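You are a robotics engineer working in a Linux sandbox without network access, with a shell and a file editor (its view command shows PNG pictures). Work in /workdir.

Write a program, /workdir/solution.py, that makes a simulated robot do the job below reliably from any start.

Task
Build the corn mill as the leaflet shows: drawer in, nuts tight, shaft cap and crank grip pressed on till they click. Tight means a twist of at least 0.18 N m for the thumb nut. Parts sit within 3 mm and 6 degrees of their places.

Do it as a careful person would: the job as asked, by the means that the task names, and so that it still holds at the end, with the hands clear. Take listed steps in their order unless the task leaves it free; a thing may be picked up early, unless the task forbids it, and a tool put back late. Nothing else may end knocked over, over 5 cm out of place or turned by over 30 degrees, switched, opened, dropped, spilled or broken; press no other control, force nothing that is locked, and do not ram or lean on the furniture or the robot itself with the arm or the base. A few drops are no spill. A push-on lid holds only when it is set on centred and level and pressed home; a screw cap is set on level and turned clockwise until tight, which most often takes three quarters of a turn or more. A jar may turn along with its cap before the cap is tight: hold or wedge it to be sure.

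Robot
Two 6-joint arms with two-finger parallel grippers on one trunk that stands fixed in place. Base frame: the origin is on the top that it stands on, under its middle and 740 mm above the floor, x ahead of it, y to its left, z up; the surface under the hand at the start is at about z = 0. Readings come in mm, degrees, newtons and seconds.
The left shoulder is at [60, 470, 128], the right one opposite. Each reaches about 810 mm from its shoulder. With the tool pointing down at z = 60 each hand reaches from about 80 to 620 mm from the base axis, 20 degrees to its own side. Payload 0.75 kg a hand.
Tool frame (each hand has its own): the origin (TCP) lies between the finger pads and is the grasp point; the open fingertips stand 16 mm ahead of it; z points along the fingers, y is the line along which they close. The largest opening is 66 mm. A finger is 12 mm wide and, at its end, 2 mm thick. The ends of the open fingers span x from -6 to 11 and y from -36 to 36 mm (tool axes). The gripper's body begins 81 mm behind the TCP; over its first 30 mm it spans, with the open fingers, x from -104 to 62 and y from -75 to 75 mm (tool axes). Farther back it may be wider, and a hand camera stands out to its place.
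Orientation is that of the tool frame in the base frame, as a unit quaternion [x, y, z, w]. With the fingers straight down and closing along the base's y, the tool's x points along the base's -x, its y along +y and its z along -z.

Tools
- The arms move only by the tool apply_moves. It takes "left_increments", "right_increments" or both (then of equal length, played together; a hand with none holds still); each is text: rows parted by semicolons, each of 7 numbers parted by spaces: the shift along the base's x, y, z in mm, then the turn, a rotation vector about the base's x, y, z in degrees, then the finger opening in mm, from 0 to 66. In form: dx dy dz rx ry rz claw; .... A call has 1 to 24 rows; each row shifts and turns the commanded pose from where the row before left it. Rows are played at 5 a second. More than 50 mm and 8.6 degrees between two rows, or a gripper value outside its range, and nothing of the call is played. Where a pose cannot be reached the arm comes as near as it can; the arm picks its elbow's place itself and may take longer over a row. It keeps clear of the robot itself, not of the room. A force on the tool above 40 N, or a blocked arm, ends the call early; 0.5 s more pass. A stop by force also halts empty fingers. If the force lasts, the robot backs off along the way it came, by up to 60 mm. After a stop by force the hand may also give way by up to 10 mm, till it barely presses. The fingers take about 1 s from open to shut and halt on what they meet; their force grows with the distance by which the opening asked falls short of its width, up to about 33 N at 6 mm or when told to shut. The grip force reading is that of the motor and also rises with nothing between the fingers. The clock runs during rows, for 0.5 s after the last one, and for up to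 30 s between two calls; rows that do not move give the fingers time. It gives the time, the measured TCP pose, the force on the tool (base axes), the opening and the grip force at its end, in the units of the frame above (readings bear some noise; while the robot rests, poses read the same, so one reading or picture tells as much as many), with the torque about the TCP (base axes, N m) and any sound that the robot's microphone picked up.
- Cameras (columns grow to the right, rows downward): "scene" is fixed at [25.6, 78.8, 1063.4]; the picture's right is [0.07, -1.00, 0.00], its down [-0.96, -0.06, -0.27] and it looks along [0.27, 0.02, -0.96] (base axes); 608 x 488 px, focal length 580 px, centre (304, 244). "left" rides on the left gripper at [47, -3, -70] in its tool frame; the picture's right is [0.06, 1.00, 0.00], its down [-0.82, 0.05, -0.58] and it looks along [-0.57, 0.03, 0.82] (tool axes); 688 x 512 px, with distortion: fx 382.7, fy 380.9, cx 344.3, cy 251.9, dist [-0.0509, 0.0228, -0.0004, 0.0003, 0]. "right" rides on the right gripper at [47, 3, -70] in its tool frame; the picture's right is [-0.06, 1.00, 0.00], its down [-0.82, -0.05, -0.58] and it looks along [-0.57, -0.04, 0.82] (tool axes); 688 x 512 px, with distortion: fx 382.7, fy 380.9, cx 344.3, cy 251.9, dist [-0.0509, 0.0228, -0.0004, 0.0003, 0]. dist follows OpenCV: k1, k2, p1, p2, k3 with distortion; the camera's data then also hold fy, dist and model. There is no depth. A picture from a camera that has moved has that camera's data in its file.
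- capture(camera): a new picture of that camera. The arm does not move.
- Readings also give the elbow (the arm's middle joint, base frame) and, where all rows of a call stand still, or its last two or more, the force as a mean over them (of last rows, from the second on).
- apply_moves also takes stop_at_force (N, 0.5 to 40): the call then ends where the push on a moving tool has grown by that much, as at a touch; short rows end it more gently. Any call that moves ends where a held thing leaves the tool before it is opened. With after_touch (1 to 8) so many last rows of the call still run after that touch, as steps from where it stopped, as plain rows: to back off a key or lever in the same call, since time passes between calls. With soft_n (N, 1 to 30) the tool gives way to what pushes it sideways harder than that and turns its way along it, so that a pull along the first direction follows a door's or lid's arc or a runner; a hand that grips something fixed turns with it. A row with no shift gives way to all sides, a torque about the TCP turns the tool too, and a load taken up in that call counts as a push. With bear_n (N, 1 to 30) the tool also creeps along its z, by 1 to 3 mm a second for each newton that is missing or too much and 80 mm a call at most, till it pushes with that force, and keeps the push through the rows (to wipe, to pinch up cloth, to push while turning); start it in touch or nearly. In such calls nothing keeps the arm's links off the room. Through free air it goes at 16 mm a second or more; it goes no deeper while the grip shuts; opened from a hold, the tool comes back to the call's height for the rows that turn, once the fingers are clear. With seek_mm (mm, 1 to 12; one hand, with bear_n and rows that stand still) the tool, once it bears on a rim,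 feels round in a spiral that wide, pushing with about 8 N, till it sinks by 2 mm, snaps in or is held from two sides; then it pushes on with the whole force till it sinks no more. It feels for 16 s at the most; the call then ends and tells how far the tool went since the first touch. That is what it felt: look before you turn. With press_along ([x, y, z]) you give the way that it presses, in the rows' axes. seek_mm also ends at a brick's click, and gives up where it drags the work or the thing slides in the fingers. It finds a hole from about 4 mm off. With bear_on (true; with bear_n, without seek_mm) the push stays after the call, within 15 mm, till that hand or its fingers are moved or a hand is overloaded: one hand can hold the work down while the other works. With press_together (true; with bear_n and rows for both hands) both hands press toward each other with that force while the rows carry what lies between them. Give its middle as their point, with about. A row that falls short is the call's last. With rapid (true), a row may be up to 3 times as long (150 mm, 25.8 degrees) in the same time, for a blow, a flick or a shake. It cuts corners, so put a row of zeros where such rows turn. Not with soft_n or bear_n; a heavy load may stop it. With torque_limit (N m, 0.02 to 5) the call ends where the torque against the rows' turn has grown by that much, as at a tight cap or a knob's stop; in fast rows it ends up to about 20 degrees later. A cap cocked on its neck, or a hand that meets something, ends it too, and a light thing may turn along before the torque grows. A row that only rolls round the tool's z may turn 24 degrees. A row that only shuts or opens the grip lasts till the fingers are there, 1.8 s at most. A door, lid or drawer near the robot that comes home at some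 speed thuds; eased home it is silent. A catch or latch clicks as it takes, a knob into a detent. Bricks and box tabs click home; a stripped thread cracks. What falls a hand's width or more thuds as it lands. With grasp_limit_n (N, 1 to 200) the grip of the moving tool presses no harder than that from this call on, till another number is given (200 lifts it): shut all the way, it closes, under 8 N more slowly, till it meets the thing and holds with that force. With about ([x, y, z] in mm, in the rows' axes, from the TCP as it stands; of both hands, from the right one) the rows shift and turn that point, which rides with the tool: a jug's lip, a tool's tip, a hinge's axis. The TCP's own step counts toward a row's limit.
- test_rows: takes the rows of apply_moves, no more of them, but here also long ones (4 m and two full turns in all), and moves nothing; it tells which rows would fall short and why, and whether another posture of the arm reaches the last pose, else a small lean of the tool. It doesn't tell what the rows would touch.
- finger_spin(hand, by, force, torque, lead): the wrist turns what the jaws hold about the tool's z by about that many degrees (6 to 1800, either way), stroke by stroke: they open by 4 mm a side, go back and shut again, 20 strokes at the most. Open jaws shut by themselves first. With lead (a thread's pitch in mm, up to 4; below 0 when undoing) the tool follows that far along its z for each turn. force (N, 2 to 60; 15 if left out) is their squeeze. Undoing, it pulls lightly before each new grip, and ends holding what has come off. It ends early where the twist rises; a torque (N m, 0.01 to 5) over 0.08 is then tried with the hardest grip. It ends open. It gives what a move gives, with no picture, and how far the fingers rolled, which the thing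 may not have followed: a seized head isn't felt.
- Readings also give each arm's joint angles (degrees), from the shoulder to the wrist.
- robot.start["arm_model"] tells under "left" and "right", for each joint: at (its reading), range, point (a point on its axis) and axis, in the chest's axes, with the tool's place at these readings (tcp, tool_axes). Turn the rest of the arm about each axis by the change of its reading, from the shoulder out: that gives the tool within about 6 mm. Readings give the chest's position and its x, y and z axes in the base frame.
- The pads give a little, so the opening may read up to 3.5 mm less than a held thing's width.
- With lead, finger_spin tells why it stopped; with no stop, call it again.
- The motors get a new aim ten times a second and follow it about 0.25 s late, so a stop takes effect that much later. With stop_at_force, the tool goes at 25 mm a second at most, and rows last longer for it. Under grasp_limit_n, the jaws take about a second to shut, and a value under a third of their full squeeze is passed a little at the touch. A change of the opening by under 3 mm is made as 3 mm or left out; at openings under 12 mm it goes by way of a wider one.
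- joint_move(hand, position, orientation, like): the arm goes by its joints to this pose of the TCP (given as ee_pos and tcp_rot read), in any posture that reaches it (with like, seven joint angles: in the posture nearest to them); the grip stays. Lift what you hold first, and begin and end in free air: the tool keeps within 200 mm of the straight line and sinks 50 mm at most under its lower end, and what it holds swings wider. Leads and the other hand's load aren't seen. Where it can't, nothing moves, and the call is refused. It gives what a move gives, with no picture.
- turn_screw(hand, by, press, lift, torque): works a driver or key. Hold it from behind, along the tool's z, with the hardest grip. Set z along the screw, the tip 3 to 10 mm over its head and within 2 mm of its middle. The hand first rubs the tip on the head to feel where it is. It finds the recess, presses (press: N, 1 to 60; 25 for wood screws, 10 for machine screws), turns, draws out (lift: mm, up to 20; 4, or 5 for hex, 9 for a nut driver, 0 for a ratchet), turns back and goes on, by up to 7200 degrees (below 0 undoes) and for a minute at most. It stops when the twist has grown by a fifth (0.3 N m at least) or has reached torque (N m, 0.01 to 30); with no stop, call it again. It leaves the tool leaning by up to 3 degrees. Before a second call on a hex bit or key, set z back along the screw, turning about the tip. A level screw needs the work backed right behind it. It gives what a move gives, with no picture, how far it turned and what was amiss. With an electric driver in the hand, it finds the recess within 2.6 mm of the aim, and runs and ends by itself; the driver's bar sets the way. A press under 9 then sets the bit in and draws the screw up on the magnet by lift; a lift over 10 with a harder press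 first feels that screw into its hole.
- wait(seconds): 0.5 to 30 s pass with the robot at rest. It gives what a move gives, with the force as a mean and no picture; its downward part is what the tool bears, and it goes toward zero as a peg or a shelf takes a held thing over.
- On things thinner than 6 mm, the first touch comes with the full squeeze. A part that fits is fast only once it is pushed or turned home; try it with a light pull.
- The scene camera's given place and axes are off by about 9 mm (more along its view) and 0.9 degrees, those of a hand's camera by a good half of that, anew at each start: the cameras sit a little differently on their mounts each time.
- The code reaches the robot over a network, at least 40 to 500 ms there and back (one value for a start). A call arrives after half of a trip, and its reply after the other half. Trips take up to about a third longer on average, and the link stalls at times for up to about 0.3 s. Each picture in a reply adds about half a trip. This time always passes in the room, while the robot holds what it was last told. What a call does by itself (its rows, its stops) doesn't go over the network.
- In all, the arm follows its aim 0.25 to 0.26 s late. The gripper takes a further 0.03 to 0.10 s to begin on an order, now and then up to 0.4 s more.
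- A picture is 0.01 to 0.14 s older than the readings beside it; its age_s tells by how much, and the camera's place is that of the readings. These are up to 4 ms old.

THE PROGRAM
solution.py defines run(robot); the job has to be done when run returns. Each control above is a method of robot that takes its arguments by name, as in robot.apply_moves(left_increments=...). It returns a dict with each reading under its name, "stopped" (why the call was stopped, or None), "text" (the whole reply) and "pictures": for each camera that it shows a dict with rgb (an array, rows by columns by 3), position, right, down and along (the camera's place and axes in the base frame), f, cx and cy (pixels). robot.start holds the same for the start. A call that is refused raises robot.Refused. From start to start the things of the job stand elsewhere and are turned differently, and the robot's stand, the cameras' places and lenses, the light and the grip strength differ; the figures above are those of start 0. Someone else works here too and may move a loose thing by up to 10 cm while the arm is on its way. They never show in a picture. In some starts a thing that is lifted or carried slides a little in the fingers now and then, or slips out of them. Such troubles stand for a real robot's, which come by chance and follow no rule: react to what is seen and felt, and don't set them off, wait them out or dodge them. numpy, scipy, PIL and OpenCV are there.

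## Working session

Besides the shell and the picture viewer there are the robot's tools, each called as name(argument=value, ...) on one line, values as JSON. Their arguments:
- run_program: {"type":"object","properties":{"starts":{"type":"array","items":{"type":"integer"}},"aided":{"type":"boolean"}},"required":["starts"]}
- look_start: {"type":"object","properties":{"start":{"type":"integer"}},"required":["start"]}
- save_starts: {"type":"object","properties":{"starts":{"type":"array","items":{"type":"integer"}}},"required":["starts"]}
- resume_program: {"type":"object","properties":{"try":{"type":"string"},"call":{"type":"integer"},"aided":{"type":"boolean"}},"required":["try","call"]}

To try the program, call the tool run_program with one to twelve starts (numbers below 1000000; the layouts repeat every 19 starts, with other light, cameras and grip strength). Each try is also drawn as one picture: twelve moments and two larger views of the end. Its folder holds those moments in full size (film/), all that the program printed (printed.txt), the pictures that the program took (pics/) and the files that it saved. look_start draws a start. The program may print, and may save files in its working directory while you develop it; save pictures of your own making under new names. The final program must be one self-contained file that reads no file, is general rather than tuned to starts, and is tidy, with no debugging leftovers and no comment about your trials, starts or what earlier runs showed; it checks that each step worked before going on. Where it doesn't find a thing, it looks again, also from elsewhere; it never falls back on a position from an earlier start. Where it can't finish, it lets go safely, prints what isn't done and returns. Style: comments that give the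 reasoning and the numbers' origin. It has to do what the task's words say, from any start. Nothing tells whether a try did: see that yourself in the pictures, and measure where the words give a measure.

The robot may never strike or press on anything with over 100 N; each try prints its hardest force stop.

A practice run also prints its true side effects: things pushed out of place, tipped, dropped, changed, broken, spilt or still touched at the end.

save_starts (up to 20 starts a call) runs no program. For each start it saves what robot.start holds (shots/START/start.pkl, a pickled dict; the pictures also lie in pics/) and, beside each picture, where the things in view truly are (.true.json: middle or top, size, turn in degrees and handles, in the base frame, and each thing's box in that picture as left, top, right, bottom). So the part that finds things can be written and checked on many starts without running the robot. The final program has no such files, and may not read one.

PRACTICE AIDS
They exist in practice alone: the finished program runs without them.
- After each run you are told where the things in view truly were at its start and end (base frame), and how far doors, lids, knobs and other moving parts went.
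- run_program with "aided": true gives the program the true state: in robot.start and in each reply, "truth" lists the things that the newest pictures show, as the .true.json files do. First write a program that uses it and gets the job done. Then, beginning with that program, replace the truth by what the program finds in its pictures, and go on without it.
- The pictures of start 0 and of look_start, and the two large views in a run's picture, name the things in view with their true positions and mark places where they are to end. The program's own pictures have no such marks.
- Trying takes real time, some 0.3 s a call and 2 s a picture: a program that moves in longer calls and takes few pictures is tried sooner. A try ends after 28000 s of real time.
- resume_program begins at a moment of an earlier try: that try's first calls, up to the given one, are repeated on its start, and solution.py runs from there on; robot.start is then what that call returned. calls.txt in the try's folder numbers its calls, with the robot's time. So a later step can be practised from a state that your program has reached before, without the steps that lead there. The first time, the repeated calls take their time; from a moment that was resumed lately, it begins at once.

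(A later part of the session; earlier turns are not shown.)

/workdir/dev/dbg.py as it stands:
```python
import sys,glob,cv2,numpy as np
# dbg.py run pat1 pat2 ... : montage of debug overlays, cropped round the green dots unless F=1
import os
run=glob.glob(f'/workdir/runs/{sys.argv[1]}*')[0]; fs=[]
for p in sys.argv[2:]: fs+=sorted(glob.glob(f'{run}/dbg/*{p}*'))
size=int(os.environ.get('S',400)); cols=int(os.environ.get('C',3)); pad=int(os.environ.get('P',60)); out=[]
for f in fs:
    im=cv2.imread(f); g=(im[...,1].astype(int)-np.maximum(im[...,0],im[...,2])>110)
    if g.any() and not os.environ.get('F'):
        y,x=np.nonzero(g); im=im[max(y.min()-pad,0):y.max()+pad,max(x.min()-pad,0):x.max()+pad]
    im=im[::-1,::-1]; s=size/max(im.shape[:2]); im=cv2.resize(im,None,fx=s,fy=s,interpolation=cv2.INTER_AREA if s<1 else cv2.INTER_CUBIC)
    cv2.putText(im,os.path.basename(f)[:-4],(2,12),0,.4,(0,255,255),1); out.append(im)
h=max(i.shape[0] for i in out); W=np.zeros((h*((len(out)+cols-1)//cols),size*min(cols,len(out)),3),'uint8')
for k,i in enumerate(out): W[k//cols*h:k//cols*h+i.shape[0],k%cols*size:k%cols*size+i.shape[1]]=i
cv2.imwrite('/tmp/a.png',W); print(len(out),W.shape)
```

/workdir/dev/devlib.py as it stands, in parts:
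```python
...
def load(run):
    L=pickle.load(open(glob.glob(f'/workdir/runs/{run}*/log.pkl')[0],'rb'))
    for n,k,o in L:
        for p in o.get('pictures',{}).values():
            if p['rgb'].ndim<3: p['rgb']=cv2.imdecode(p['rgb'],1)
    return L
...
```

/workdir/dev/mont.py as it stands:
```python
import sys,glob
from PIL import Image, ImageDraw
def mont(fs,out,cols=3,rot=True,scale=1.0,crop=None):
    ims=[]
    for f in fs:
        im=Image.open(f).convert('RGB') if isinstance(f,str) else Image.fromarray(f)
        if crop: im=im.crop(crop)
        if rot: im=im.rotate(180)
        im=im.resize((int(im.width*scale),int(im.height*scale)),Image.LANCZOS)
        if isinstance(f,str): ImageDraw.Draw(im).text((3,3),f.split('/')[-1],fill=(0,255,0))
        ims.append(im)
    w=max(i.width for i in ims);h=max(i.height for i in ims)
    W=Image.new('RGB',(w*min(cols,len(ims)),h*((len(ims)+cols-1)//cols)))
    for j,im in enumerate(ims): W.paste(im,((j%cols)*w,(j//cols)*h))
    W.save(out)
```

View /tmp/a.png

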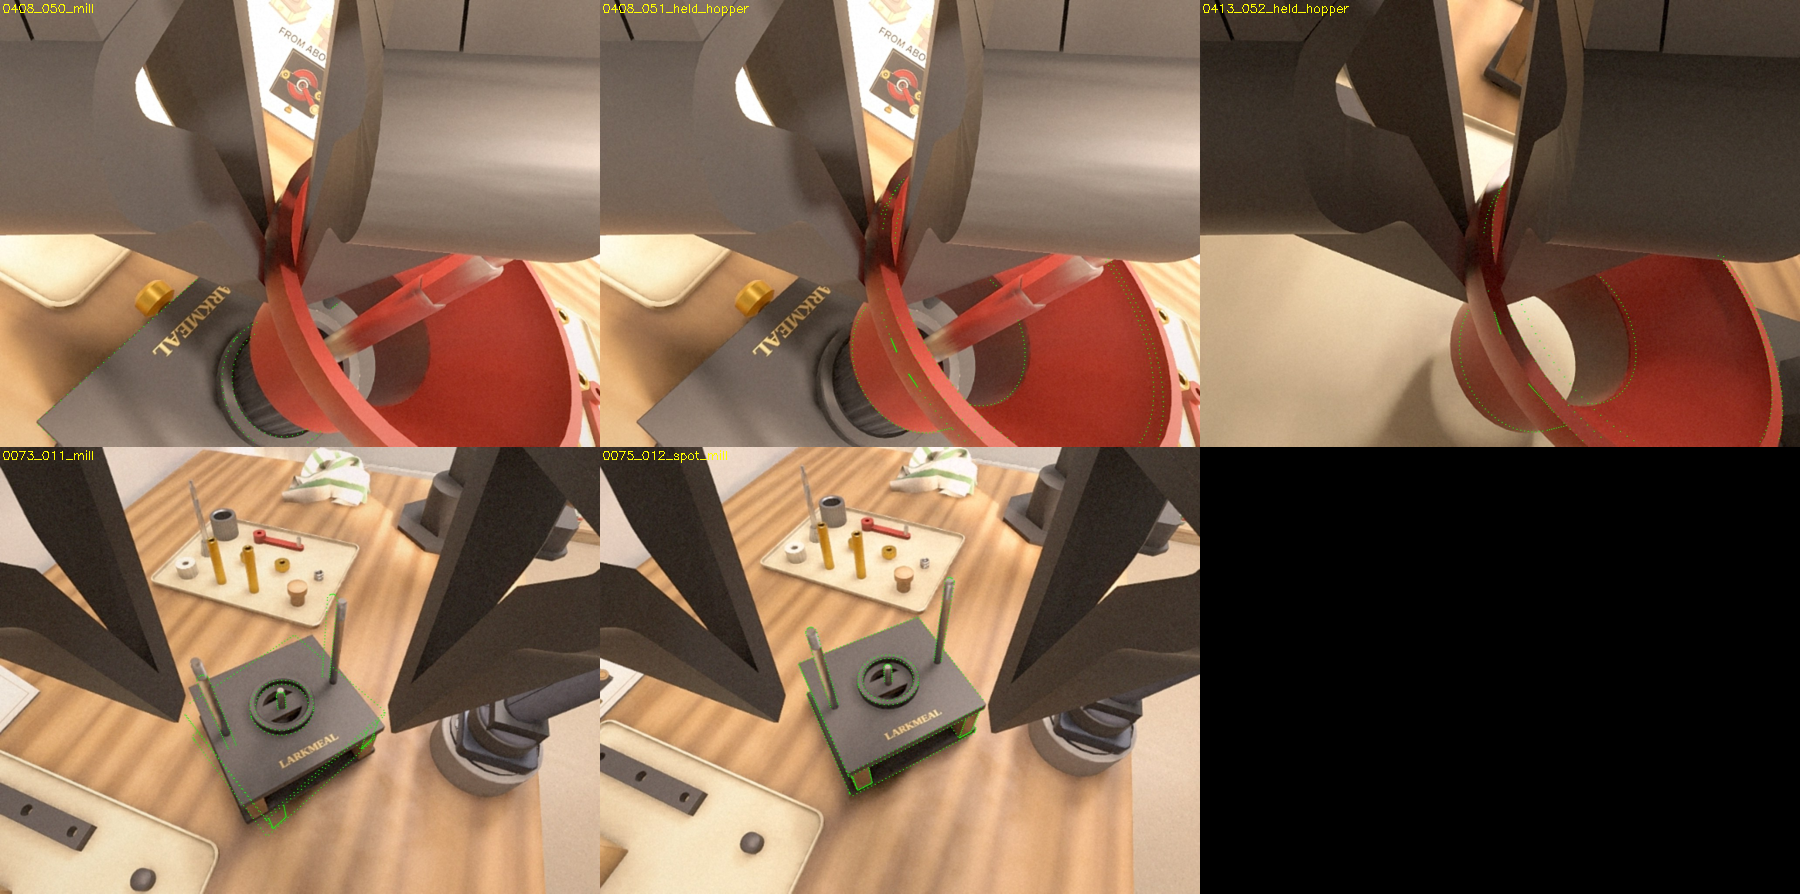

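```bash
cd /workdir && cat > dev/calls.py <<'EOF'
import sys; sys.path.insert(0,'/workdir/dev')
from devlib import *
L=load(sys.argv[1]); h=sys.argv[4] if len(sys.argv)>4 else 'left'; base=int(os.environ.get('BASE',0))
for i in range(int(sys.argv[2]),int(sys.argv[3])):
    n,k,o=L[i-base]
    if h+'_ee_pos' in o: print(i,np.round(o[h+'_ee_pos'],1),'F',np.round(o[h+'_force'],0),'T',round(o[h+'_wrist_torque'][2],2),'w',o[h+'_grip_width'],'q6',o[h+'_joint angles'][6],str(o['stopped'] or '')[:45],o.get('heard') or '')
    else: print(i,n)
EOF
python3 dev/calls.py 031_start67 763 812; S=600 C=3 F=1 python3 dev/dbg.py 031_start67 0762_ 0772_ 0801_
```

```text
763 [ 85.3 126.1 204.6] F [-0.  6. -3.] T -0.01 w 34.5 q6 167.3  
764 [ 85.6 123.9 194.7] F [-1. -1.  5.] T -0.01 w 34.5 q6 167.1  
765 [ 86.8 124.1 195.7] F [  0. -11.   2.] T -0.06 w 34.5 q6 167.1  
766 [ 86.5 124.2 195.7] F [  2. -10.   1.] T -0.04 w 23.8 q6 166.8  
767 [ 84.1 129.6 195.7] F [-2. 11.  9.] T 0.06 w 20.2 q6 -25.1 stopped in row 11 (left hand): the torque gre 
768 [ 80.9 131.5 195.1] F [-3. 16. 16.] T -0.11 w 14.8 q6 -24.9  
769 [ 87.  126.4 192.8] F [-1.  5.  7.] T -0.19 w 35.2 q6 -26.0  
770 [ 86.3 125.2 191.4] F [-4. 25.  3.] T -0.29 w 35.9 q6 -25.4  
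771 [ 71.8 126.8 191.5] F [-7. 22. 10.] T -0.55 w 35.0 q6 10.5  
772 capture
773 [ 71.4 126.3 191.6] F [-10.  26.   6.] T -0.5 w 35.2 q6 11.1  
774 [ 58.8 117.2 191.5] F [-3. 22. 15.] T -0.4 w 34.3 q6 12.1  
775 [ 57.9 116.2 191.5] F [-5. 29.  8.] T -0.36 w 34.9 q6 12.2  
776 [ 57.6 115.9 191.6] F [-7. 30.  7.] T -0.46 w 34.9 q6 12.6  
777 [ 57.6 115.8 191.6] F [-7. 30.  5.] T -0.49 w 35.0 q6 12.7  
778 [ 58.4 115.8 192.5] F [-9. 23. -5.] T -0.4 w 35.2 q6 13.3  
779 [ 60.4 114.3 194.1] F [-8. 21. -6.] T -0.33 w 35.4 q6 13.5  
780 [ 60.6 114.2 194.3] F [-10.  20.  -4.] T -0.36 w 35.4 q6 13.5  
781 [ 85.4 106.4 217.8] F [ 0.  5. -6.] T 0.04 w 34.7 q6 15.4  
782 [112.8 159.3 276.4] F [-0. -2. -5.] T 0.04 w 65.6 q6 -0.9  
783 capture
784 [ 30.2 124.9 278.1] F [ 0. 10. -8.] T -0.05 w 65.6 q6 53.2  
785 capture
786 [ 54.7 102.2 219.2] F [-0. -1.  5.] T -0.01 w 34.7 q6 32.7  
787 [ 53.3 102.7 205.6] F [ 1. -1.  4.] T 0.02 w 34.7 q6 31.9  
788 [ 53.3 102.8 205.3] F [-0. -0.  4.] T 0.0 w 34.7 q6 31.9  
789 capture
790 [ 52.8 105.4 200.2] F [-0.  5. -2.] T -0.03 w 34.7 q6 164.5  
791 [ 52.9 103.  195.8] F [  1. -12.   4.] T 0.01 w 34.7 q6 164.5  
792 [ 52.7 103.2 194.9] F [  2. -13.   3.] T 0.02 w 34.7 q6 164.9  
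793 [ 53.1 102.7 195.4] F [  0. -13.   3.] T -0.04 w 34.7 q6 165.1  
794 [ 53.  103.1 195.4] F [ -1. -13.   4.] T -0.03 w 34.7 q6 165.3  
795 [ 53.4 103.2 195.2] F [  0. -11.   2.] T -0.02 w 24.8 q6 165.5  
796 [ 53.4 103.3 195.1] F [1. 2. 0.] T -0.31 w 24.7 q6 161.0 stopped in row 2 (left hand): the torque grew 
797 [ 53.5 104.2 195. ] F [  1. -21.   5.] T -0.05 w 24.7 q6 161.1  
798 [ 52.1 108.6 192.5] F [  1. -12.   2.] T -0.02 w 34.7 q6 161.3  
799 [ 51.1 110.  192.3] F [-0. -1. -4.] T 0.02 w 34.7 q6 161.3  
800 [ 63.6 104.  198.2] F [  5. -10.  -3.] T 0.43 w 35.5 q6 34.4  
801 capture
802 [ 63.5 103.3 198.6] F [  5. -13.  -1.] T 0.4 w 35.5 q6 31.9  
803 [ 62.6 104.6 198.4] F [  9. -22.  11.] T 0.22 w 35.0 q6 36.1  
804 [ 58.  107.7 198.2] F [ 8. -8.  5.] T 0.3 w 34.9 q6 35.5  
805 [ 55.  108.8 198.5] F [10. -2.  6.] T 0.21 w 34.5 q6 34.3  
806 [ 34.6 112.3 192.7] F [ 1. -0.  4.] T -0.02 w 34.7 q6 32.5  
807 [ 36.  113.1 191.7] F [1. 4. 1.] T -0.01 w 34.7 q6 33.2  
808 [ 42.2 111.7 191.6] F [-0.  9. -3.] T -0.02 w 34.7 q6 33.9  
809 [ 42.2 111.6 191.7] F [ 0.  9. -3.] T -0.02 w 34.7 q6 33.9  
810 [ 42.6 114.9 207.1] F [-1. -1. -7.] T 0.0 w 34.7 q6 33.9  
811 [ 83.6 164.  280.2] F [-1. -2. -6.] T 0.01 w 65.6 q6 -2.6  
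3 (447, 1800, 3)
```

View /tmp/a.png

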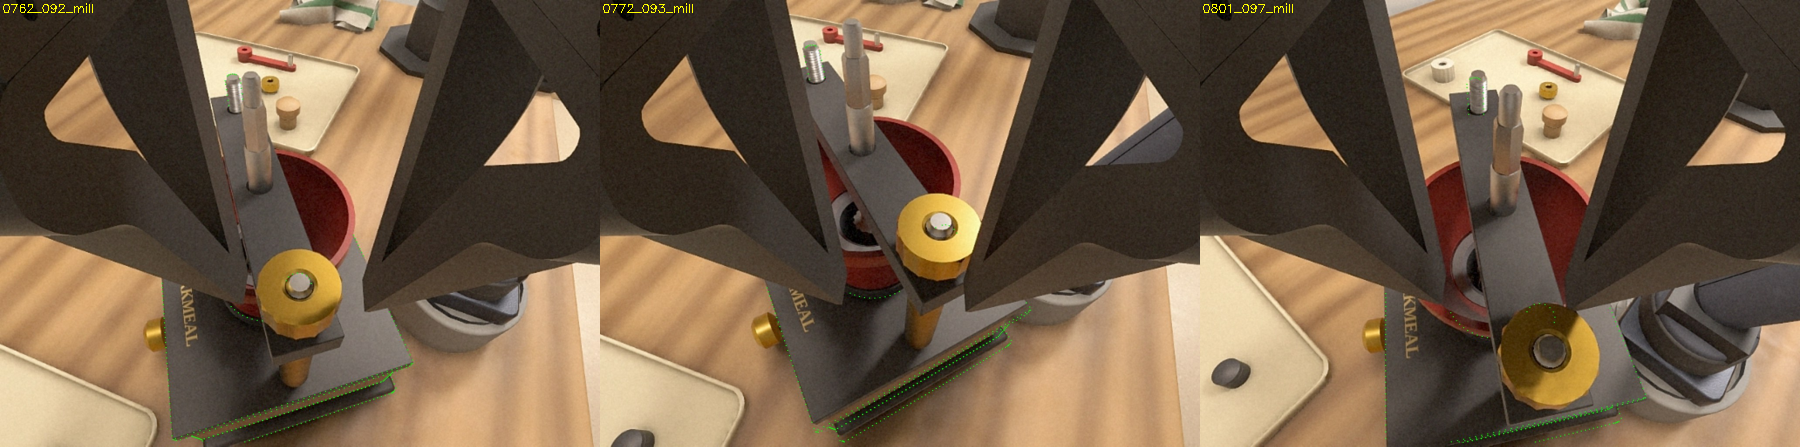

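```bash
cd /workdir && wc -l src/* && cat src/80_job.py
```

```text
     8 src/00_head.txt
    88 src/10_geom.py
   160 src/20_solids.py
   233 src/30_view.py
   101 src/40_parts.py
   214 src/50_arm.py
   108 src/55_room.py
   108 src/60_survey.py
   126 src/70_bench.py
   183 src/72_look.py
   329 src/75_find.py
   312 src/78_hands.py
   135 src/79_stand.py
   452 src/80_job.py
    15 src/90_run.py
  2572 total


# ---------------------------------------------------------------------------------------- the job

DRAWER_SEAT = upright(0, -17.5, 13.3)
SHAFT_TOP = 216.0     # with the shaft on its spring
CRANK_YAW = -30.0     # in the leaflet's view from above it points 30 degrees to the front of the bridge
# Sideways offsets (mm) to try, one after the other, when a hole does not take its pin.
PROBES = [np.zeros(3)] * 2 + [r * heading(a + 20 * r) for r, step in ((1.2, 90), (2.4, 60)) for a in range(0, 360, step)]


def at(x, z, yaw=0.0):
    return upright(x, 0, z, yaw)


class Job(Stand):
    def ready(self, thing):
        """See to it that a part stands where the left hand can take it."""
        for last in [False] * 5 + [True]:
            for part in [thing] + self.parts:
                if part.place is None:
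                    self.search(part.haunt[:3] * (1, 1, 0))
            takers = [arm for arm in self.arms if self.can_take(arm, thing)]
            if takers or thing.fitted:
                break
            if last:
                raise Trouble(f"the {thing.kind.name} cannot be stood up")
            self.right_up(thing)
        if self.right in takers and (self.left not in takers or self.left.range_to(thing.at) > 560):
            self.hand_over(thing)

    def seat(self, thing, seat):
        thing.seat, thing.place = seat, self.mill.place @ seat

    # The drawer

    def pusher(self, y, z=30.0):
        """The easiest pose with the fingertips at a point in front of the drawer's knob."""
        blocks = self.blocks(*self.trays, *(part for part in self.parts if part.kind is DRAWER))
        tools = [pinch(carry(self.mill.place, (0, y, z)), yaw_of(self.mill.place) + 90 + yaw) for yaw in (0, 180, 90, -90)]
        costs = [self.awkwardness(self.left, tool, 30, 0, blocks) + 8 * k for k, tool in enumerate(tools)]
        if min(costs) == np.inf:
            raise Trouble("the left hand cannot get in front of the drawer")
        return tools[int(np.argmin(costs))]

    def front_picture(self):
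        """A picture of the mill's front from as straight before it as the wrist can turn."""
        arm, knob = self.left, carry(self.mill.place, (0, -80, 10))
        for aside in (0, 25, -25, 50, -50, 70, -70):
            toward = yaw_of(self.mill.place) + 90 + aside
            point = knob - 30 * heading(toward)
            side = wrap(toward - bearing(point - arm.shoulder))
            view = self.look_at(arm, point, side, 125) if abs(side) < 160 else None
            if view is not None:
                return self.checked(view)
        raise Trouble("the mill's front cannot be looked at")

    def feed_drawer(self, drawer):
        """Hold the drawer by its front wall and feed it into the opening, which leaves it only 2 mm
        all round, out of the camera's sight. So it goes in askew, an upper corner first, with 6 mm
        of room. That corner is then borne against the opening's, where it stays while the
        drawer is set straight. The deck stops the inner finger when 34 mm are still to go."""
        arm = self.left

        def inside(depth, out=-2.0, askew=0.0):
            corner = pose(turn([0, 0, 6 * askew]) @ turn([-10 * askew, 0, 0]), (53.3 + min(out, 1.5), depth - 65, 66 + out))
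            return self.mill.place @ corner @ pose(at=(-51, -70.5, -49))

        self.ready(drawer)
        self.place_mill(True)
        self.front_picture()
        hold, _ = self.choose(arm, drawer, [inside(-14, -6, 1)], 40)
        self.pick(arm, drawer, hold)
        self.travel(arm, shifted(inside(-16, -6, 1), 30 * UP) @ inverse(arm.hold))
        self.check_held(snap(arm))
        arm.go(inside(-12, -6, 1) @ inverse(arm.hold), 15)
        arm.settle(inside(-8, -6, 1) @ inverse(arm.hold), carry(arm.hold, (51, 70, 49)), 0.9, 5)
        try:
            for stage in ((7, -6, 1), (7, 3, 1), (12, 3, 0.6), (18, 2, 0.3), (28, 0, 0), (22, -2, 0)):
                arm.go(inside(*stage) @ inverse(arm.hold), 8, learn=False)
                note("feed", stage, gap(inverse(self.mill.place) @ arm.tool @ arm.hold, inverse(self.mill.place) @ inside(*stage)), arm.force)
            # If it is in, the opening's sides keep the wrist from swinging it, and that joint lags.
            lags = []
            for angle in (4, -8, 4):
                arm.roll(angle, 2)
                lags.append(arm.order[5] - arm.q[5])
            note("swing", np.array(lags))
            if lags[0] - lags[1] < 1.2:
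                raise Trouble("the drawer has not found its opening")
            for depth in (45, 65, 84):
                arm.go(inside(depth, -2.5) @ inverse(arm.hold), 12, learn=False)
                note("feed", depth, gap(inverse(self.mill.place) @ arm.tool @ arm.hold, inverse(self.mill.place) @ inside(depth)), arm.force)
        except Trouble:
            # It has to be out from under the deck before the hand may rise.
            if arm.held is not None:
                arm.go(inside(-25, -3) @ inverse(arm.hold), 10, learn=False)
            raise
        self.let_go(arm, 50)
        self.seat(drawer, shifted(DRAWER_SEAT, (0, -36, 0)))

    def drawer_gap(self, drawer):
        """Measure how far the drawer stands out of its opening; None if it is not seen there."""
        view, offs = self.front_picture(), np.arange(-3, 100, 0.5)
        places = [self.mill.place @ shifted(DRAWER_SEAT, (0, -off, 0)) for off in offs]
        k, score = self.best_of(view, drawer, places)
        # The empty opening has much the same edges, but no brass knob.
        knob = view.read(view.coloured(BRASS), view.project(carry(places[k], circle(0, -63, 30, 5)))).mean()
        note("drawer gap", offs[k], score, knob, view=view, items=[(DRAWER.shape, places[k], self.screens(view, drawer))])
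        if score < (0.3 if knob > 0.4 else 0.5):
            return None
        self.seat(drawer, shifted(DRAWER_SEAT, (0, -offs[k] * (offs[k] > 2.5), 0)))
        return offs[k]

    def close_drawer(self, drawer):
        """Push the drawer home by its knob with the shut fingers, and see that it is."""
        arm = self.left
        for give in (6.0, 9.0, 12.0):
            start = drawer.seat[1, 3] - 98
            tool, inward = self.pusher(start), self.mill.place[:3, 1]
            self.travel(arm, tool, 0)
            arm.advance(shifted(tool, (-96 - start) * inward), inward, 6.0, give, press=True, learn=False)
            note("push", arm.force)
            arm.go(shifted(arm.tool, 15 * UP - 20 * inward), 20)
            off = self.drawer_gap(drawer)
            if off is None:
                drawer.lose()
                raise Trouble("the drawer is not seen in its opening")
            if off <= 2.5:
                return
        raise Trouble("the drawer does not close")

    def put_drawer_in(self, drawer):
        if drawer.place is None and np.linalg.norm(drawer.haunt[:2] - self.mill.at[:2]) < 130:
            self.drawer_gap(drawer)    # lost so near, it may be in the opening
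        if not drawer.fitted:
            self.feed_drawer(drawer)
        self.close_drawer(drawer)
        self.slides = 0

    # Parts that go on from above

    def thread(self, seat, gate):
        """Bring the held part's hole over the tip of a pin, at the height `gate`, and down past it."""
        arm, above = self.left, gate - seat[2, 3]
        for probe in PROBES:
            self.check_held(self.mill_picture(arm))
            goal = shifted(self.mill.place @ seat, probe) @ inverse(arm.hold)
            arm.settle(shifted(goal, (above + 3) * UP), arm.hold[:3, 3], 0.6, 7)
            note("over", gap(arm.tool, shifted(goal, (above + 3) * UP)))
            left = arm.advance(shifted(goal, (above - 8) * UP), -UP, 2.5, 7.0, learn=False)
            note("gate", gate, probe[:2], left, arm.force)
            if left < 2:
                return
            arm.go(shifted(goal, (above + 8) * UP), 10, learn=False)
        self.mark = None
        raise Trouble(f"the {arm.held.kind.name} does not go over its pin")

    def bring(self, thing, seat, gates, cost=lambda tool: 0.0):
        """Fetch a part and lower it over the pins' tips, at the heights `gates`, onto a seat in the
        mill. Tell that seat, turned as the part has been set on."""
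        arm = self.left
        self.ready(thing)
        places = [self.mill.place @ seat @ upright(0, 0, 0, yaw) for yaw in np.arange(0, 360, thing.kind.period)]
        inward, rise = self.mill.at - places[0][:3, 3], gates[0] - seat[2, 3] + 10

        def costs(tool):
            # Off the middle, the camera should look toward the mill so as to see enough of it.
            away = abs(wrap(bearing(-tool[:3, 0]) - bearing(inward))) if np.hypot(*inward[:2]) > 20 else 0.0
            return cost(tool) + away / 8

        hold, place = self.choose(arm, thing, places, rise, costs)
        seat = inverse(self.mill.place) @ place
        self.pick(arm, thing, hold)
        self.travel(arm, shifted(self.mill.place @ seat, rise * UP) @ inverse(arm.hold))
        for gate in gates:
            goal = shifted(self.mill.place @ seat, (gate - seat[2, 3] + 10) * UP) @ inverse(arm.hold)
            if arm.tool[2, 3] > goal[2, 3] + 8:
                arm.go(goal, 12, learn=False)
            self.thread(seat, gate)
        goal = self.mill.place @ seat @ inverse(arm.hold)
        if arm.tool[2, 3] > goal[2, 3] + 14:
            arm.go(shifted(goal, 8 * UP), 10, learn=False)
        # A hole that bears against one side of its pin may catch on a step of it.
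        for probe in PROBES[1:7]:
            left = arm.advance(shifted(goal, probe), -UP, 3.0, 8.0, learn=False)
            note("seat", left, probe[:2], arm.force)
            if left < 5:
                break
            arm.go(shifted(goal, (left + 4) * UP), 10, learn=False)
        return seat

    def height_on_pin(self, thing, seat, share=0.33):
        """How far a part is seen above a seat; None if it is not on that pin. One picture that shows
        it down there is enough; what seems amiss in one is looked at from other sides."""
        arm, height = self.left, None
        self.seat(thing, seat)
        for side in (None, 0, 50, -50):
            view = snap(arm) if side is None else self.look_at(arm, thing.at + thing.kind.height * UP / 2, side, 150)
            if view is None:
                continue
            found = self.sight_fitted(self.checked(view), thing)
            if found.share > share and found.count > 8:
                height = found.place[2, 3] - thing.at[2]
                if height < 3.6:
                    return 0.0
        if height is None:
            thing.lose()
        else:
            self.seat(thing, shifted(seat, height * UP))
        return height

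    def check_seat(self, thing, seat):
        if self.height_on_pin(thing, seat) != 0:
            raise Trouble(f"the {thing.kind.name} is not seen on its seat")

    def stack(self, thing, seat, gates, fall=0.0, cost=lambda tool: 0.0):
        """Set a part on. Where the hand cannot follow it right down, it slides the last `fall` mm."""
        lost_there = thing.place is None and np.linalg.norm(thing.haunt[:2] - (self.mill.place @ seat)[:2, 3]) < 25
        if (lost_there or thing.fitted) and self.height_on_pin(thing, seat, 0.5 if lost_there else 0.33) == 0:
            return
        seat = shifted(self.bring(thing, shifted(seat, fall * UP), gates, cost), -fall * UP)
        self.let_go(self.left, 30)
        self.check_seat(thing, seat)

    def screw_on(self, nut, seat):
        """The nut slides down its rod till 7 mm above the bridge, where it takes the thread, of
        about 1.1 mm pitch. From there it is turned by strokes of the wrist, some seven of them."""
        arm, claw = self.left, NUT.width + 10
        if not nut.fitted or nut.seat[2, 3] > seat[2, 3] + 10:
            self.stack(nut, shifted(seat, 7 * UP), [ROD_TOP], 2, lambda tool: 99 * (180 - lean_of(tool)))

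        def over(yaw, rise=0.0):
            # The fingertips stay 9 mm above the bridge, on which they must not catch.
            return pointing(carry(self.mill.place @ seat, (0, 0, 25 + rise)), yaw)

        def take_nut(roll):
            # A nut held off the wrist's axis drags the whole mill along, so each grip is aimed anew.
            arm.roll(facing - arm.q[5])
            self.mill_picture(arm)
            arm.roll(roll - arm.q[5])
            miss = arm.settle(over(bearing(-arm.tool[:3, 0])), (0, 0, 10), 0.6, 6)
            note("aim", gap(arm.tool, over(bearing(-arm.tool[:3, 0]))), self.mill.at[:2], yaw_of(self.mill.place))
            self.mark = None
            if miss > 3 or abs(arm.grip(0) - NUT.width) > 3.5:
                arm.grip(claw)
                raise Trouble("the fingers did not close on the thumb nut")

        def free_nut():
            # A joint that has last moved down sinks on as the wrist spins; one that has risen stays.
            arm.relax()
            arm.grip(claw)
            arm.go(over(bearing(-arm.tool[:3, 0]), 5), 12, learn=False)

        def holds_twist():
            # 0.18 N m is asked; about 0.06 of the reading is the wrist's own friction.
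            twists = []
            while len(twists) < 18 and max(twists, default=0) < 0.33:
                arm.roll(-2, 2)
                twists.append(arm.twist)
            note("tight", np.array(twists) * 100, arm.width)
            return max(twists) > 0.27

        inward = bearing(self.mill.at - nut.at)
        yaw = min((inward + aside for aside in (0, 20, -20)), key=lambda a: self.awkwardness(arm, over(a), 20, claw, self.blocks(nut)))
        self.travel(arm, over(yaw, 20), claw)
        arm.go(over(yaw, 10), 12)
        facing = arm.q[5]
        for _ in range(13):
            take_nut(166)
            stopped = arm.roll(-166 - arm.q[5], torque_limit=0.12)
            note("stroke", arm.q[5], bool(stopped), arm.width)
            free_nut()
            if stopped:
                take_nut(np.clip(facing, -110, 160))
                tight = holds_twist()
                free_nut()
                if tight:
                    break
        else:
            raise Trouble("the thumb nut turns without getting tight")
        arm.roll(facing - arm.q[5])
        arm.go(shifted(arm.tool, 20 * UP), 20)
        self.check_seat(nut, seat)

    def fit_crank(self, crank, seat):
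        """The crank's hexagon has only 2 degrees of play. So it is borne down on the shaft's and
        turned till it drops on, within a sixth of a turn; then both are turned to their place."""
        arm = self.left
        rest = shifted(seat, 19 * UP) @ upright(0, 0, 0, -30)
        self.bring(crank, rest, [SHAFT_TOP], lambda tool: 0 if arm.joints_for(tool, 601.0) is None else max(0, abs(arm.joints_for(tool, 601.0)[5]) - 80))

        def aim(yaw, z):
            return self.mill.place @ seat @ upright(0, 0, z, yaw) @ inverse(arm.hold)

        def height():
            return (inverse(self.mill.place @ seat) @ arm.tool @ arm.hold)[2, 3]

        for yaw in (*range(-30, 41, 5), *range(35, -41, -5)):
            arm.go(aim(yaw, 9), 5, learn=False)
            note("hex", yaw, height(), arm.force)
            if height() < 13.5:
                break
        else:
            raise Trouble("the crank does not drop on the shaft's hexagon")
        left = arm.advance(aim(yaw, 0), -UP, 3.0, 8.0, learn=False)
        note("crank seat", left)
        if left > 5:
            raise Trouble("the crank sticks on the shaft")
        arm.go(aim(0, 1), 10, learn=False)
        self.check_held(self.mill_picture(arm))
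        arm.go(aim(0, 1), 10, learn=False)
        self.let_go(arm, 30)
        self.check_seat(crank, seat)

    def measure_crank(self, crank):
        """The crank turns freely with the shaft and sags on it, so it is measured whenever that
        counts. Tell where the tip of its pin is in the mill."""
        for side in (0, 45, -45):
            view = self.look_at(self.left, carry(crank.place, (THROW / 2, 0, 8)), side, 125)
            if view is None:
                continue
            self.checked(view)
            places = [crank.place @ upright(0, 0, 0, yaw) for yaw in range(-180, 180, 2)]
            guess, behind = places[self.best_of(view, crank, places)[0]], self.screens(view, crank)
            found = fit([view], CRANK.shape, guess, doubt_at(guess, guess, (0.5, 0.5, 1.0), (1.0, 2.5, 3.0)), behind, (5, 3, 2))
            seen = inverse(self.mill.place) @ found.place
            note("crank", found.share, found.count, yaw_of(seen), carry(seen, (THROW, 0, 24)), view=view, items=[(CRANK.shape, found.place, behind)])
            if found.share > 0.4 and found.count > 25:
                self.seat(crank, at(0, crank.seat[2, 3], yaw_of(seen)))
                return carry(seen, (THROW, 0, 24))
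        raise Trouble("the crank is not seen on the shaft")

    def press_on(self, thing, seat, gate, sag):
        """Set a push fit on its pin, which gives way by up to `sag` mm, and press it till it snaps."""
        arm = self.left

        def press(goal):
            snaps = arm.snaps
            for depth in range(3, 37, 3):    # about 3 N harder each time
                stopped = arm.move(shifted(goal, -depth * UP), 10, learn=False)
                note("press", depth, gap(arm.tool, goal)[:3], arm.force, arm.reply.get("heard"))
                thing.snapped = arm.snaps > snaps
                if thing.snapped or stopped or arm.tool[2, 3] < goal[2, 3] - sag:
                    break

        if not thing.snapped:
            seat = shifted(self.bring(thing, shifted(seat, 2 * UP), [gate]), -2 * UP)
            press(self.mill.place @ seat @ inverse(arm.hold))
            self.let_go(arm, 30)
            self.seat(thing, seat)
        if not thing.snapped:
            # It slides between the pads before it snaps, so the shut fingertips press on its top.
            self.mill_picture(arm)
            tool = pinch(thing.at + thing.kind.height * UP, bearing(-arm.tool[:3, 0]))
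            self.travel(arm, shifted(tool, 12 * UP), 0)
            arm.settle(shifted(tool, 6 * UP), (3.5, 0, 16), 0.8)
            press(tool)
            arm.go(shifted(tool, 15 * UP), 15, learn=False)
        if not thing.snapped:
            raise Trouble(f"the {thing.kind.name} does not snap on")

    def press_grip_on(self, grip, crank):
        if not grip.snapped:
            self.ready(grip)
            x, y, tip = self.measure_crank(crank)
            self.press_on(grip, upright(x, y, tip - 16), tip, 13)

    def turn_crank(self, grip, crank):
        """Should the pressing have turned the crank, lead it back by its grip."""
        arm = self.left
        for _ in range(4):
            x, y, tip = self.measure_crank(crank)
            self.seat(grip, upright(x, y, tip - 16))
            off = wrap(CRANK_YAW - yaw_of(crank.seat))
            if abs(off) < 1.8:    # 2.5 mm at the grip
                return
            hold, _ = self.choose(arm, grip, [grip.place], 20, lambda tool: 99 * (180 - lean_of(tool)))
            tool = grip.place @ hold
            self.travel(arm, drawn_back(tool, hover(grip, tool)), opening(GRIP))
            arm.settle(tool, within=0.9, tries=4)
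            arm.grip(0)
            for angle in np.linspace(0, off, 2 + int(abs(off) / 6))[1:]:
                goal = nudged(tool, np.r_[np.zeros(5), angle], self.mill.at)
                arm.go(pose(tool[:3, :3], goal[:3, 3]), 6, learn=False)
            arm.settle(pose(tool[:3, :3], goal[:3, 3]), within=0.7, tries=4)
            arm.relax()
            arm.grip(opening(GRIP))
            arm.go(shifted(arm.tool, 35 * UP), 20)
        raise Trouble("the crank does not stay at its angle")

    def check_drawer(self, drawer):
        off = self.drawer_gap(drawer)
        if off is None:
            raise Trouble("the drawer is not seen in its opening")
        if off > 1.5:
            self.close_drawer(drawer)

    # The whole

    def steps(self):
        drawer, spring, shaft, ring, hopper, pillar, other_pillar, bridge, nut, other_nut, collar, crank, grip, cap = self.parts
        return [("find the parts", self.find_all),
                ("put the drawer in", self.put_drawer_in, drawer),
                ("place the body", self.place_mill, False),
                ("set the spring on", self.stack, spring, at(0, 76), [PIN_TOP], 9),
                ("set the burr shaft on", self.stack, shaft, at(0, 90), [PIN_TOP]),
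                ("set the ring burr on", self.stack, ring, at(0, 76), [SHAFT_TOP, 117], 23),
                ("set the hopper on", self.stack, hopper, at(0, 86), [SHAFT_TOP, 116]),
                ("set the first pillar on", self.stack, pillar, at(ROD, 76), [ROD_TOP]),
                ("set the second pillar on", self.stack, other_pillar, at(-ROD, 76), [ROD_TOP]),
                ("set the bridge on", self.stack, bridge, at(0, 154), [SHAFT_TOP, ROD_TOP]),
                ("tighten the first nut", self.screw_on, nut, at(ROD, 166)),
                ("tighten the second nut", self.screw_on, other_nut, at(-ROD, 166)),
                ("set the collar on", self.stack, collar, at(0, 166), [SHAFT_TOP]),
                ("set the crank on", self.fit_crank, crank, at(0, 188, CRANK_YAW)),
                ("press the shaft cap on", self.press_on, cap, at(0, 206), SHAFT_TOP, 4),
                ("press the crank grip on", self.press_grip_on, grip, crank),
                ("turn the crank to its place", self.turn_crank, grip, crank),
                ("see that the drawer has stayed in", self.check_drawer, drawer)]

    def recover(self):
        """Empty both hands, lift them, and see to it that the mill's place is known."""
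        for arm in self.arms:
            if arm.held is not None:
                self.set_down(arm)
            self.rise(arm)
        if self.mill.place is not None and self.mark is None and not self.study_mill(self.left, (0, 45), True):
            self.lose_mill()
        if self.mill.place is None:
            self.find_mill()

    def attempt(self, step, *arguments):
        for last in [False] * 5 + [True]:
            try:
                self.recover()
                return step(*arguments)
            except Trouble as trouble:
                note("TROUBLE", trouble)
                if last:
                    raise

    def park(self):
        """Leave both hands empty and well clear of the mill; tell whether that could be done."""
        for empty in (self.set_down, self.lower, self.lower):
            with contextlib.suppress(Trouble):
                for arm in self.arms:
                    if arm.held is not None:
                        empty(arm)
                for arm in self.arms:
                    self.clear_for(arm)
                return True
        return False
```

```bash
cd /workdir && cat src/50_arm.py
```

```text
# ------------------------------------------------------------------------------------------- arms

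JOINTS = [0, 1, 3, 4, 5, 6]    # the third of the seven readings belongs to no joint


class Trouble(Exception):
    """A step did not go as meant."""


class Chain:
    """An arm's kinematics, from the model that the robot gives at the start."""

    def __init__(self, start, hand):
        model = start["arm_model"][hand]
        chest = pose(np.array(start["chest axes"], float).T, start["chest position"])
        self.at, self.range = (np.array(model[k], float)[JOINTS] for k in ("at", "range"))
        self.points = carry(chest, np.array(model["point"])[JOINTS])
        self.axes = unit(np.array(model["axis"])[JOINTS] @ chest[:3, :3].T)
        u, _, v = np.linalg.svd(np.array(model["tool_axes"]).T)
        self.tool = chest @ pose(u @ v, model["tcp"])
        self.cross = np.array([np.cross(np.eye(3), a) for a in self.axes])

    def forward(self, q):
        """The tool's pose, how it moves with a degree of each joint, and where the joints are."""
        T, points, axes = np.eye(4), np.zeros((6, 3)), np.zeros((6, 3))
        for k, a in enumerate(np.radians(q - self.at)):
            points[k], axes[k] = T[:3, :3] @ self.points[k] + T[:3, 3], T[:3, :3] @ self.axes[k]
            rot = np.eye(3) + np.sin(a) * self.cross[k] + (1 - np.cos(a)) * self.cross[k] @ self.cross[k]
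            T = T @ pose(rot, self.points[k] - rot @ self.points[k])
        T = T @ self.tool
        return T, np.vstack([np.radians(np.cross(axes, T[:3, 3] - points).T), axes.T]), points

    def solve(self, goal, q):
        """The joint angles nearest to q that give this pose, or None."""
        for _ in range(40):
            T, slope, _ = self.forward(q)
            miss = gap(goal, T)
            if np.abs(miss).max() < 0.003:
                return wrap(q)
            step = np.linalg.solve(slope.T @ slope + 1e-4 * np.eye(6), slope.T @ miss)
            q = q + step * min(1.0, 15 / np.abs(step).max())
        return None


class Arm:
    """One arm. Its joints rest anywhere within a band of friction round their orders, so it keeps
    track of that band and orders each joint to the band's far side. `errors` holds what the
    pictures have told about the readings: six joint offsets and the camera's misplacement."""

    def __init__(self, robot, hand):
        self.robot, self.hand = robot, hand
        self.chain = Chain(robot.start, hand)
        self.shoulder = self.chain.points[1]
        self.errors = np.zeros(12)
        self.mount = None                                         # the camera's pose in the tool frame
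        self.held, self.hold = None, None                         # a thing, and its pose in the tool frame
        self.band = np.array([0.1, 0.7, 0.1, 0.15, 0.15, 0.1])    # half widths, degrees
        self.droop = np.zeros(6)                                  # the band's middle less the order
        self.misses = []                                          # poses at which it bumped, or failed to grip
        self.snaps = 0                                            # how often something was heard to snap in
        self.take(robot.start)
        self.order, self.claw = self.q.copy(), min(self.width, 66.0)

    def take(self, reply):
        self.reply = reply
        self.snaps += any(word in str(reply.get("heard")) for word in ("snap", "click"))
        self.read = pose(Rotation.from_quat(reply[self.hand + "_tcp_rot"]).as_matrix(), reply[self.hand + "_ee_pos"])
        self.width = reply[self.hand + "_grip_width"]
        self.force = np.array(reply[self.hand + "_force"], float)
        self.twist = reply[self.hand + "_wrist_torque"][2]
        # The TCP's place is read more finely than the joints, so it refines them.
        q = np.array(reply[self.hand + "_joint angles"], float)[JOINTS]
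        T, slope, _ = self.chain.forward(q)
        self.q = q + np.linalg.pinv(slope[:3]) @ (self.read[:3, 3] - T[:3, 3])
        return reply

    def truly(self, q):
        """Where the tool is when the joints read q."""
        return self.chain.forward(q + self.errors[:6])[0] @ nudged(np.eye(4), self.errors[6:])

    @property
    def tool(self):
        return self.truly(self.q)

    def range_to(self, point):
        return float(np.linalg.norm((point - self.shoulder)[:2]))

    def joints_for(self, goal, stretch=594.0):
        """The readings at which the tool has this pose, or None. The wrist, 200 mm behind the TCP,
        is kept within `stretch` of the shoulder; the straight arm would give 606 mm."""
        wrist = carry(goal, (0, 0, -200))
        if np.linalg.norm(wrist - self.shoulder) > stretch or self.range_to(wrist) < 110:
            return None
        # Start from an elbow-up posture that faces the goal.
        near = np.array([bearing(wrist - self.shoulder) * self.chain.axes[0, 2], 0, 80, 0, 80, 0.0])
        T, slope, _ = self.chain.forward(near)
        near[5] = gap(goal, T)[3:] @ slope[3:, 5]
        q = self.chain.solve(goal @ inverse(nudged(np.eye(4), self.errors[6:])), near)
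        if q is None:
            return None
        q = q - self.errors[:6]
        inside = np.all((q > self.chain.range[:, 0] + 4) & (q < self.chain.range[:, 1] - 4))
        return q if inside and q[4] > 15 and q[0] > -80 else None    # it does not go behind its shoulder

    def call(self, name, **arguments):
        try:
            return self.take(getattr(self.robot, name)(**arguments))
        except self.robot.Refused as refusal:
            self.order = self.q - self.droop
            raise Trouble(f"the robot refused a move: {refusal}") from refusal

    def play(self, steps, claw=None, **options):
        """Play rows of six numbers each; tell why they were stopped, if they were."""
        self.claw = self.claw if claw is None else float(np.clip(claw, 0, 66))
        rows = [" ".join(f"{x:.3f}" for x in (*step, self.claw)) for step in steps]
        for k in range(0, len(rows), 24):
            reply = self.call("apply_moves", **{self.hand + "_increments": ";".join(rows[k:k + 24])}, **options)
            if reply["stopped"]:
                note("stopped", reply["stopped"], self.width, self.force)
                self.order = self.q.copy()
                if self.held is not None:
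                    self.call("wait", seconds=1.0)    # time for the fingers to shut, if they are empty
                break
        if self.held is not None and self.claw == 0 and self.width < 0.8:
            thing, self.held = self.held, None
            thing.place = self.tool @ self.hold
            thing.lose()
            raise Trouble(f"the {thing.kind.name} slipped out of the {self.hand} hand")
        return reply["stopped"]

    def between(self, a, b, shares):
        """Poses on the way from joints a to joints b. The TCP goes straight, and the tool turns as
        it would if all joints moved evenly, which keeps the wrist within its range."""
        first, last = (self.chain.forward(q)[0][:3, 3] for q in (a, b))
        return [pose(self.chain.forward(a + s * (b - a))[0][:3, :3], first + s * (last - first)) for s in shares]

    def steer(self, q, pace=45.0, learn=True, **options):
        """Go to where the joints read q, easing in and out, by `pace` mm a row at most."""
        way = np.where(np.abs(q - self.q) > 0.04, np.sign(q - self.q), 0)
        order = np.where(way != 0, q - self.droop + way * self.band, self.order)
        marks = self.between(self.order, order, np.linspace(0, 1, 9))
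        steps = np.array([gap(b, a) for a, b in zip(marks, marks[1:])]).reshape(8, 2, 3)
        length, angle = 8 * np.linalg.norm(steps, axis=2).max(axis=0)
        s = np.linspace(0, 1, 2 + int(1.5 * max(length / pace, angle / 8.2)))
        poses = self.between(self.order, order, s * s * (3 - 2 * s))
        before, self.order = self.q, order
        stopped = self.play([gap(b, a) for a, b in zip(poses, poses[1:])] + [np.zeros(6)], **options)
        if learn and not stopped:
            self.learn(before, way)
        return stopped

    def learn(self, before, way):
        lag = self.q - self.order
        moved = (self.q - before) * way > 0.05
        middle = np.where(moved, lag + way * self.band, np.clip(self.droop, lag - self.band, lag + self.band))
        # After a long move the load is a new one; after a short one half the miss is chance.
        self.droop = self.droop + (middle - self.droop) * (1.0 if np.abs(self.q - before).max() > 6 else 0.5)

    def move(self, goal, pace=45.0, **options):
        q = self.joints_for(goal, 601.0)
        if q is None:
            raise Trouble(f"the {self.hand} hand cannot reach {np.round(goal[:3, 3])}")
        return self.steer(q, pace, **options)

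    def go(self, goal, pace=45.0, **options):
        """A move that has to run to its end. If it does not, the hand backs off the way it came."""
        before, stopped = self.q, self.move(goal, pace, **options)
        if stopped:
            self.misses.append(goal)
            self.steer(self.q + (before - self.q) * min(1.0, 15 / (np.abs(before - self.q).max() + 0.1)), 12, learn=False)
            raise Trouble(f"the {self.hand} hand was stopped: {stopped}")

    def settle(self, goal, point=(0, 0, 16), within=0.6, tries=6):
        """Creep up to a pose till a point of the tool frame is that near its place, sideways.
        Tell how near it has come."""
        for _ in range(tries):
            miss = carry(goal, point) - carry(self.tool, point)
            if np.hypot(*miss[:2]) < within and abs(miss[2]) < 1 + within and np.abs(gap(goal, self.tool)[3:]).max() < 0.4 + within / 2:
                break
            self.go(goal, 20)
        return np.hypot(*(carry(goal, point) - carry(self.tool, point))[:2])

    def advance(self, goal, way, step, give, press=False, learn=True):
        """Go on to a pose in short steps along `way`; with `press`, till something bears against
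        the hand. Tell how far short of the pose it came. The arm gives by about 1 mm a newton,
        so it is taken as held up once it lags by `give` mm."""
        lead = left = (goal - self.tool)[:3, 3] @ way
        while True:
            lead, droop = max(lead - step, -give - 3 if press else min(-1.0, lead - 2)), self.droop
            self.go(shifted(goal, -lead * way), 14, learn=learn)
            left = (goal - self.tool)[:3, 3] @ way
            if left - lead > 2:
                self.droop = droop
            if left - lead > give or left < (-3 if press else 1) or lead <= -give - 3:
                return left

    def relax(self):
        """Stop pushing: order the joints to where they are."""
        poses = self.between(self.order, self.q - self.droop, (0, 0.5, 1))
        self.order = self.q - self.droop
        self.play([gap(b, a) for a, b in zip(poses, poses[1:])])

    def roll(self, angle, step=23.5, **options):
        """Turn the hand about its own axis, by the last joint alone."""
        rows = max(1, int(np.ceil(abs(angle) / step)))
        axis = self.chain.forward(self.order)[1][3:, 5]
        self.order = self.order + np.r_[np.zeros(5), angle]
        return self.play([np.r_[0, 0, 0, axis * angle / rows]] * rows + [np.zeros(6)], **options)

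    def grip(self, claw):
        self.play([np.zeros(6)], claw)
        return self.width
```

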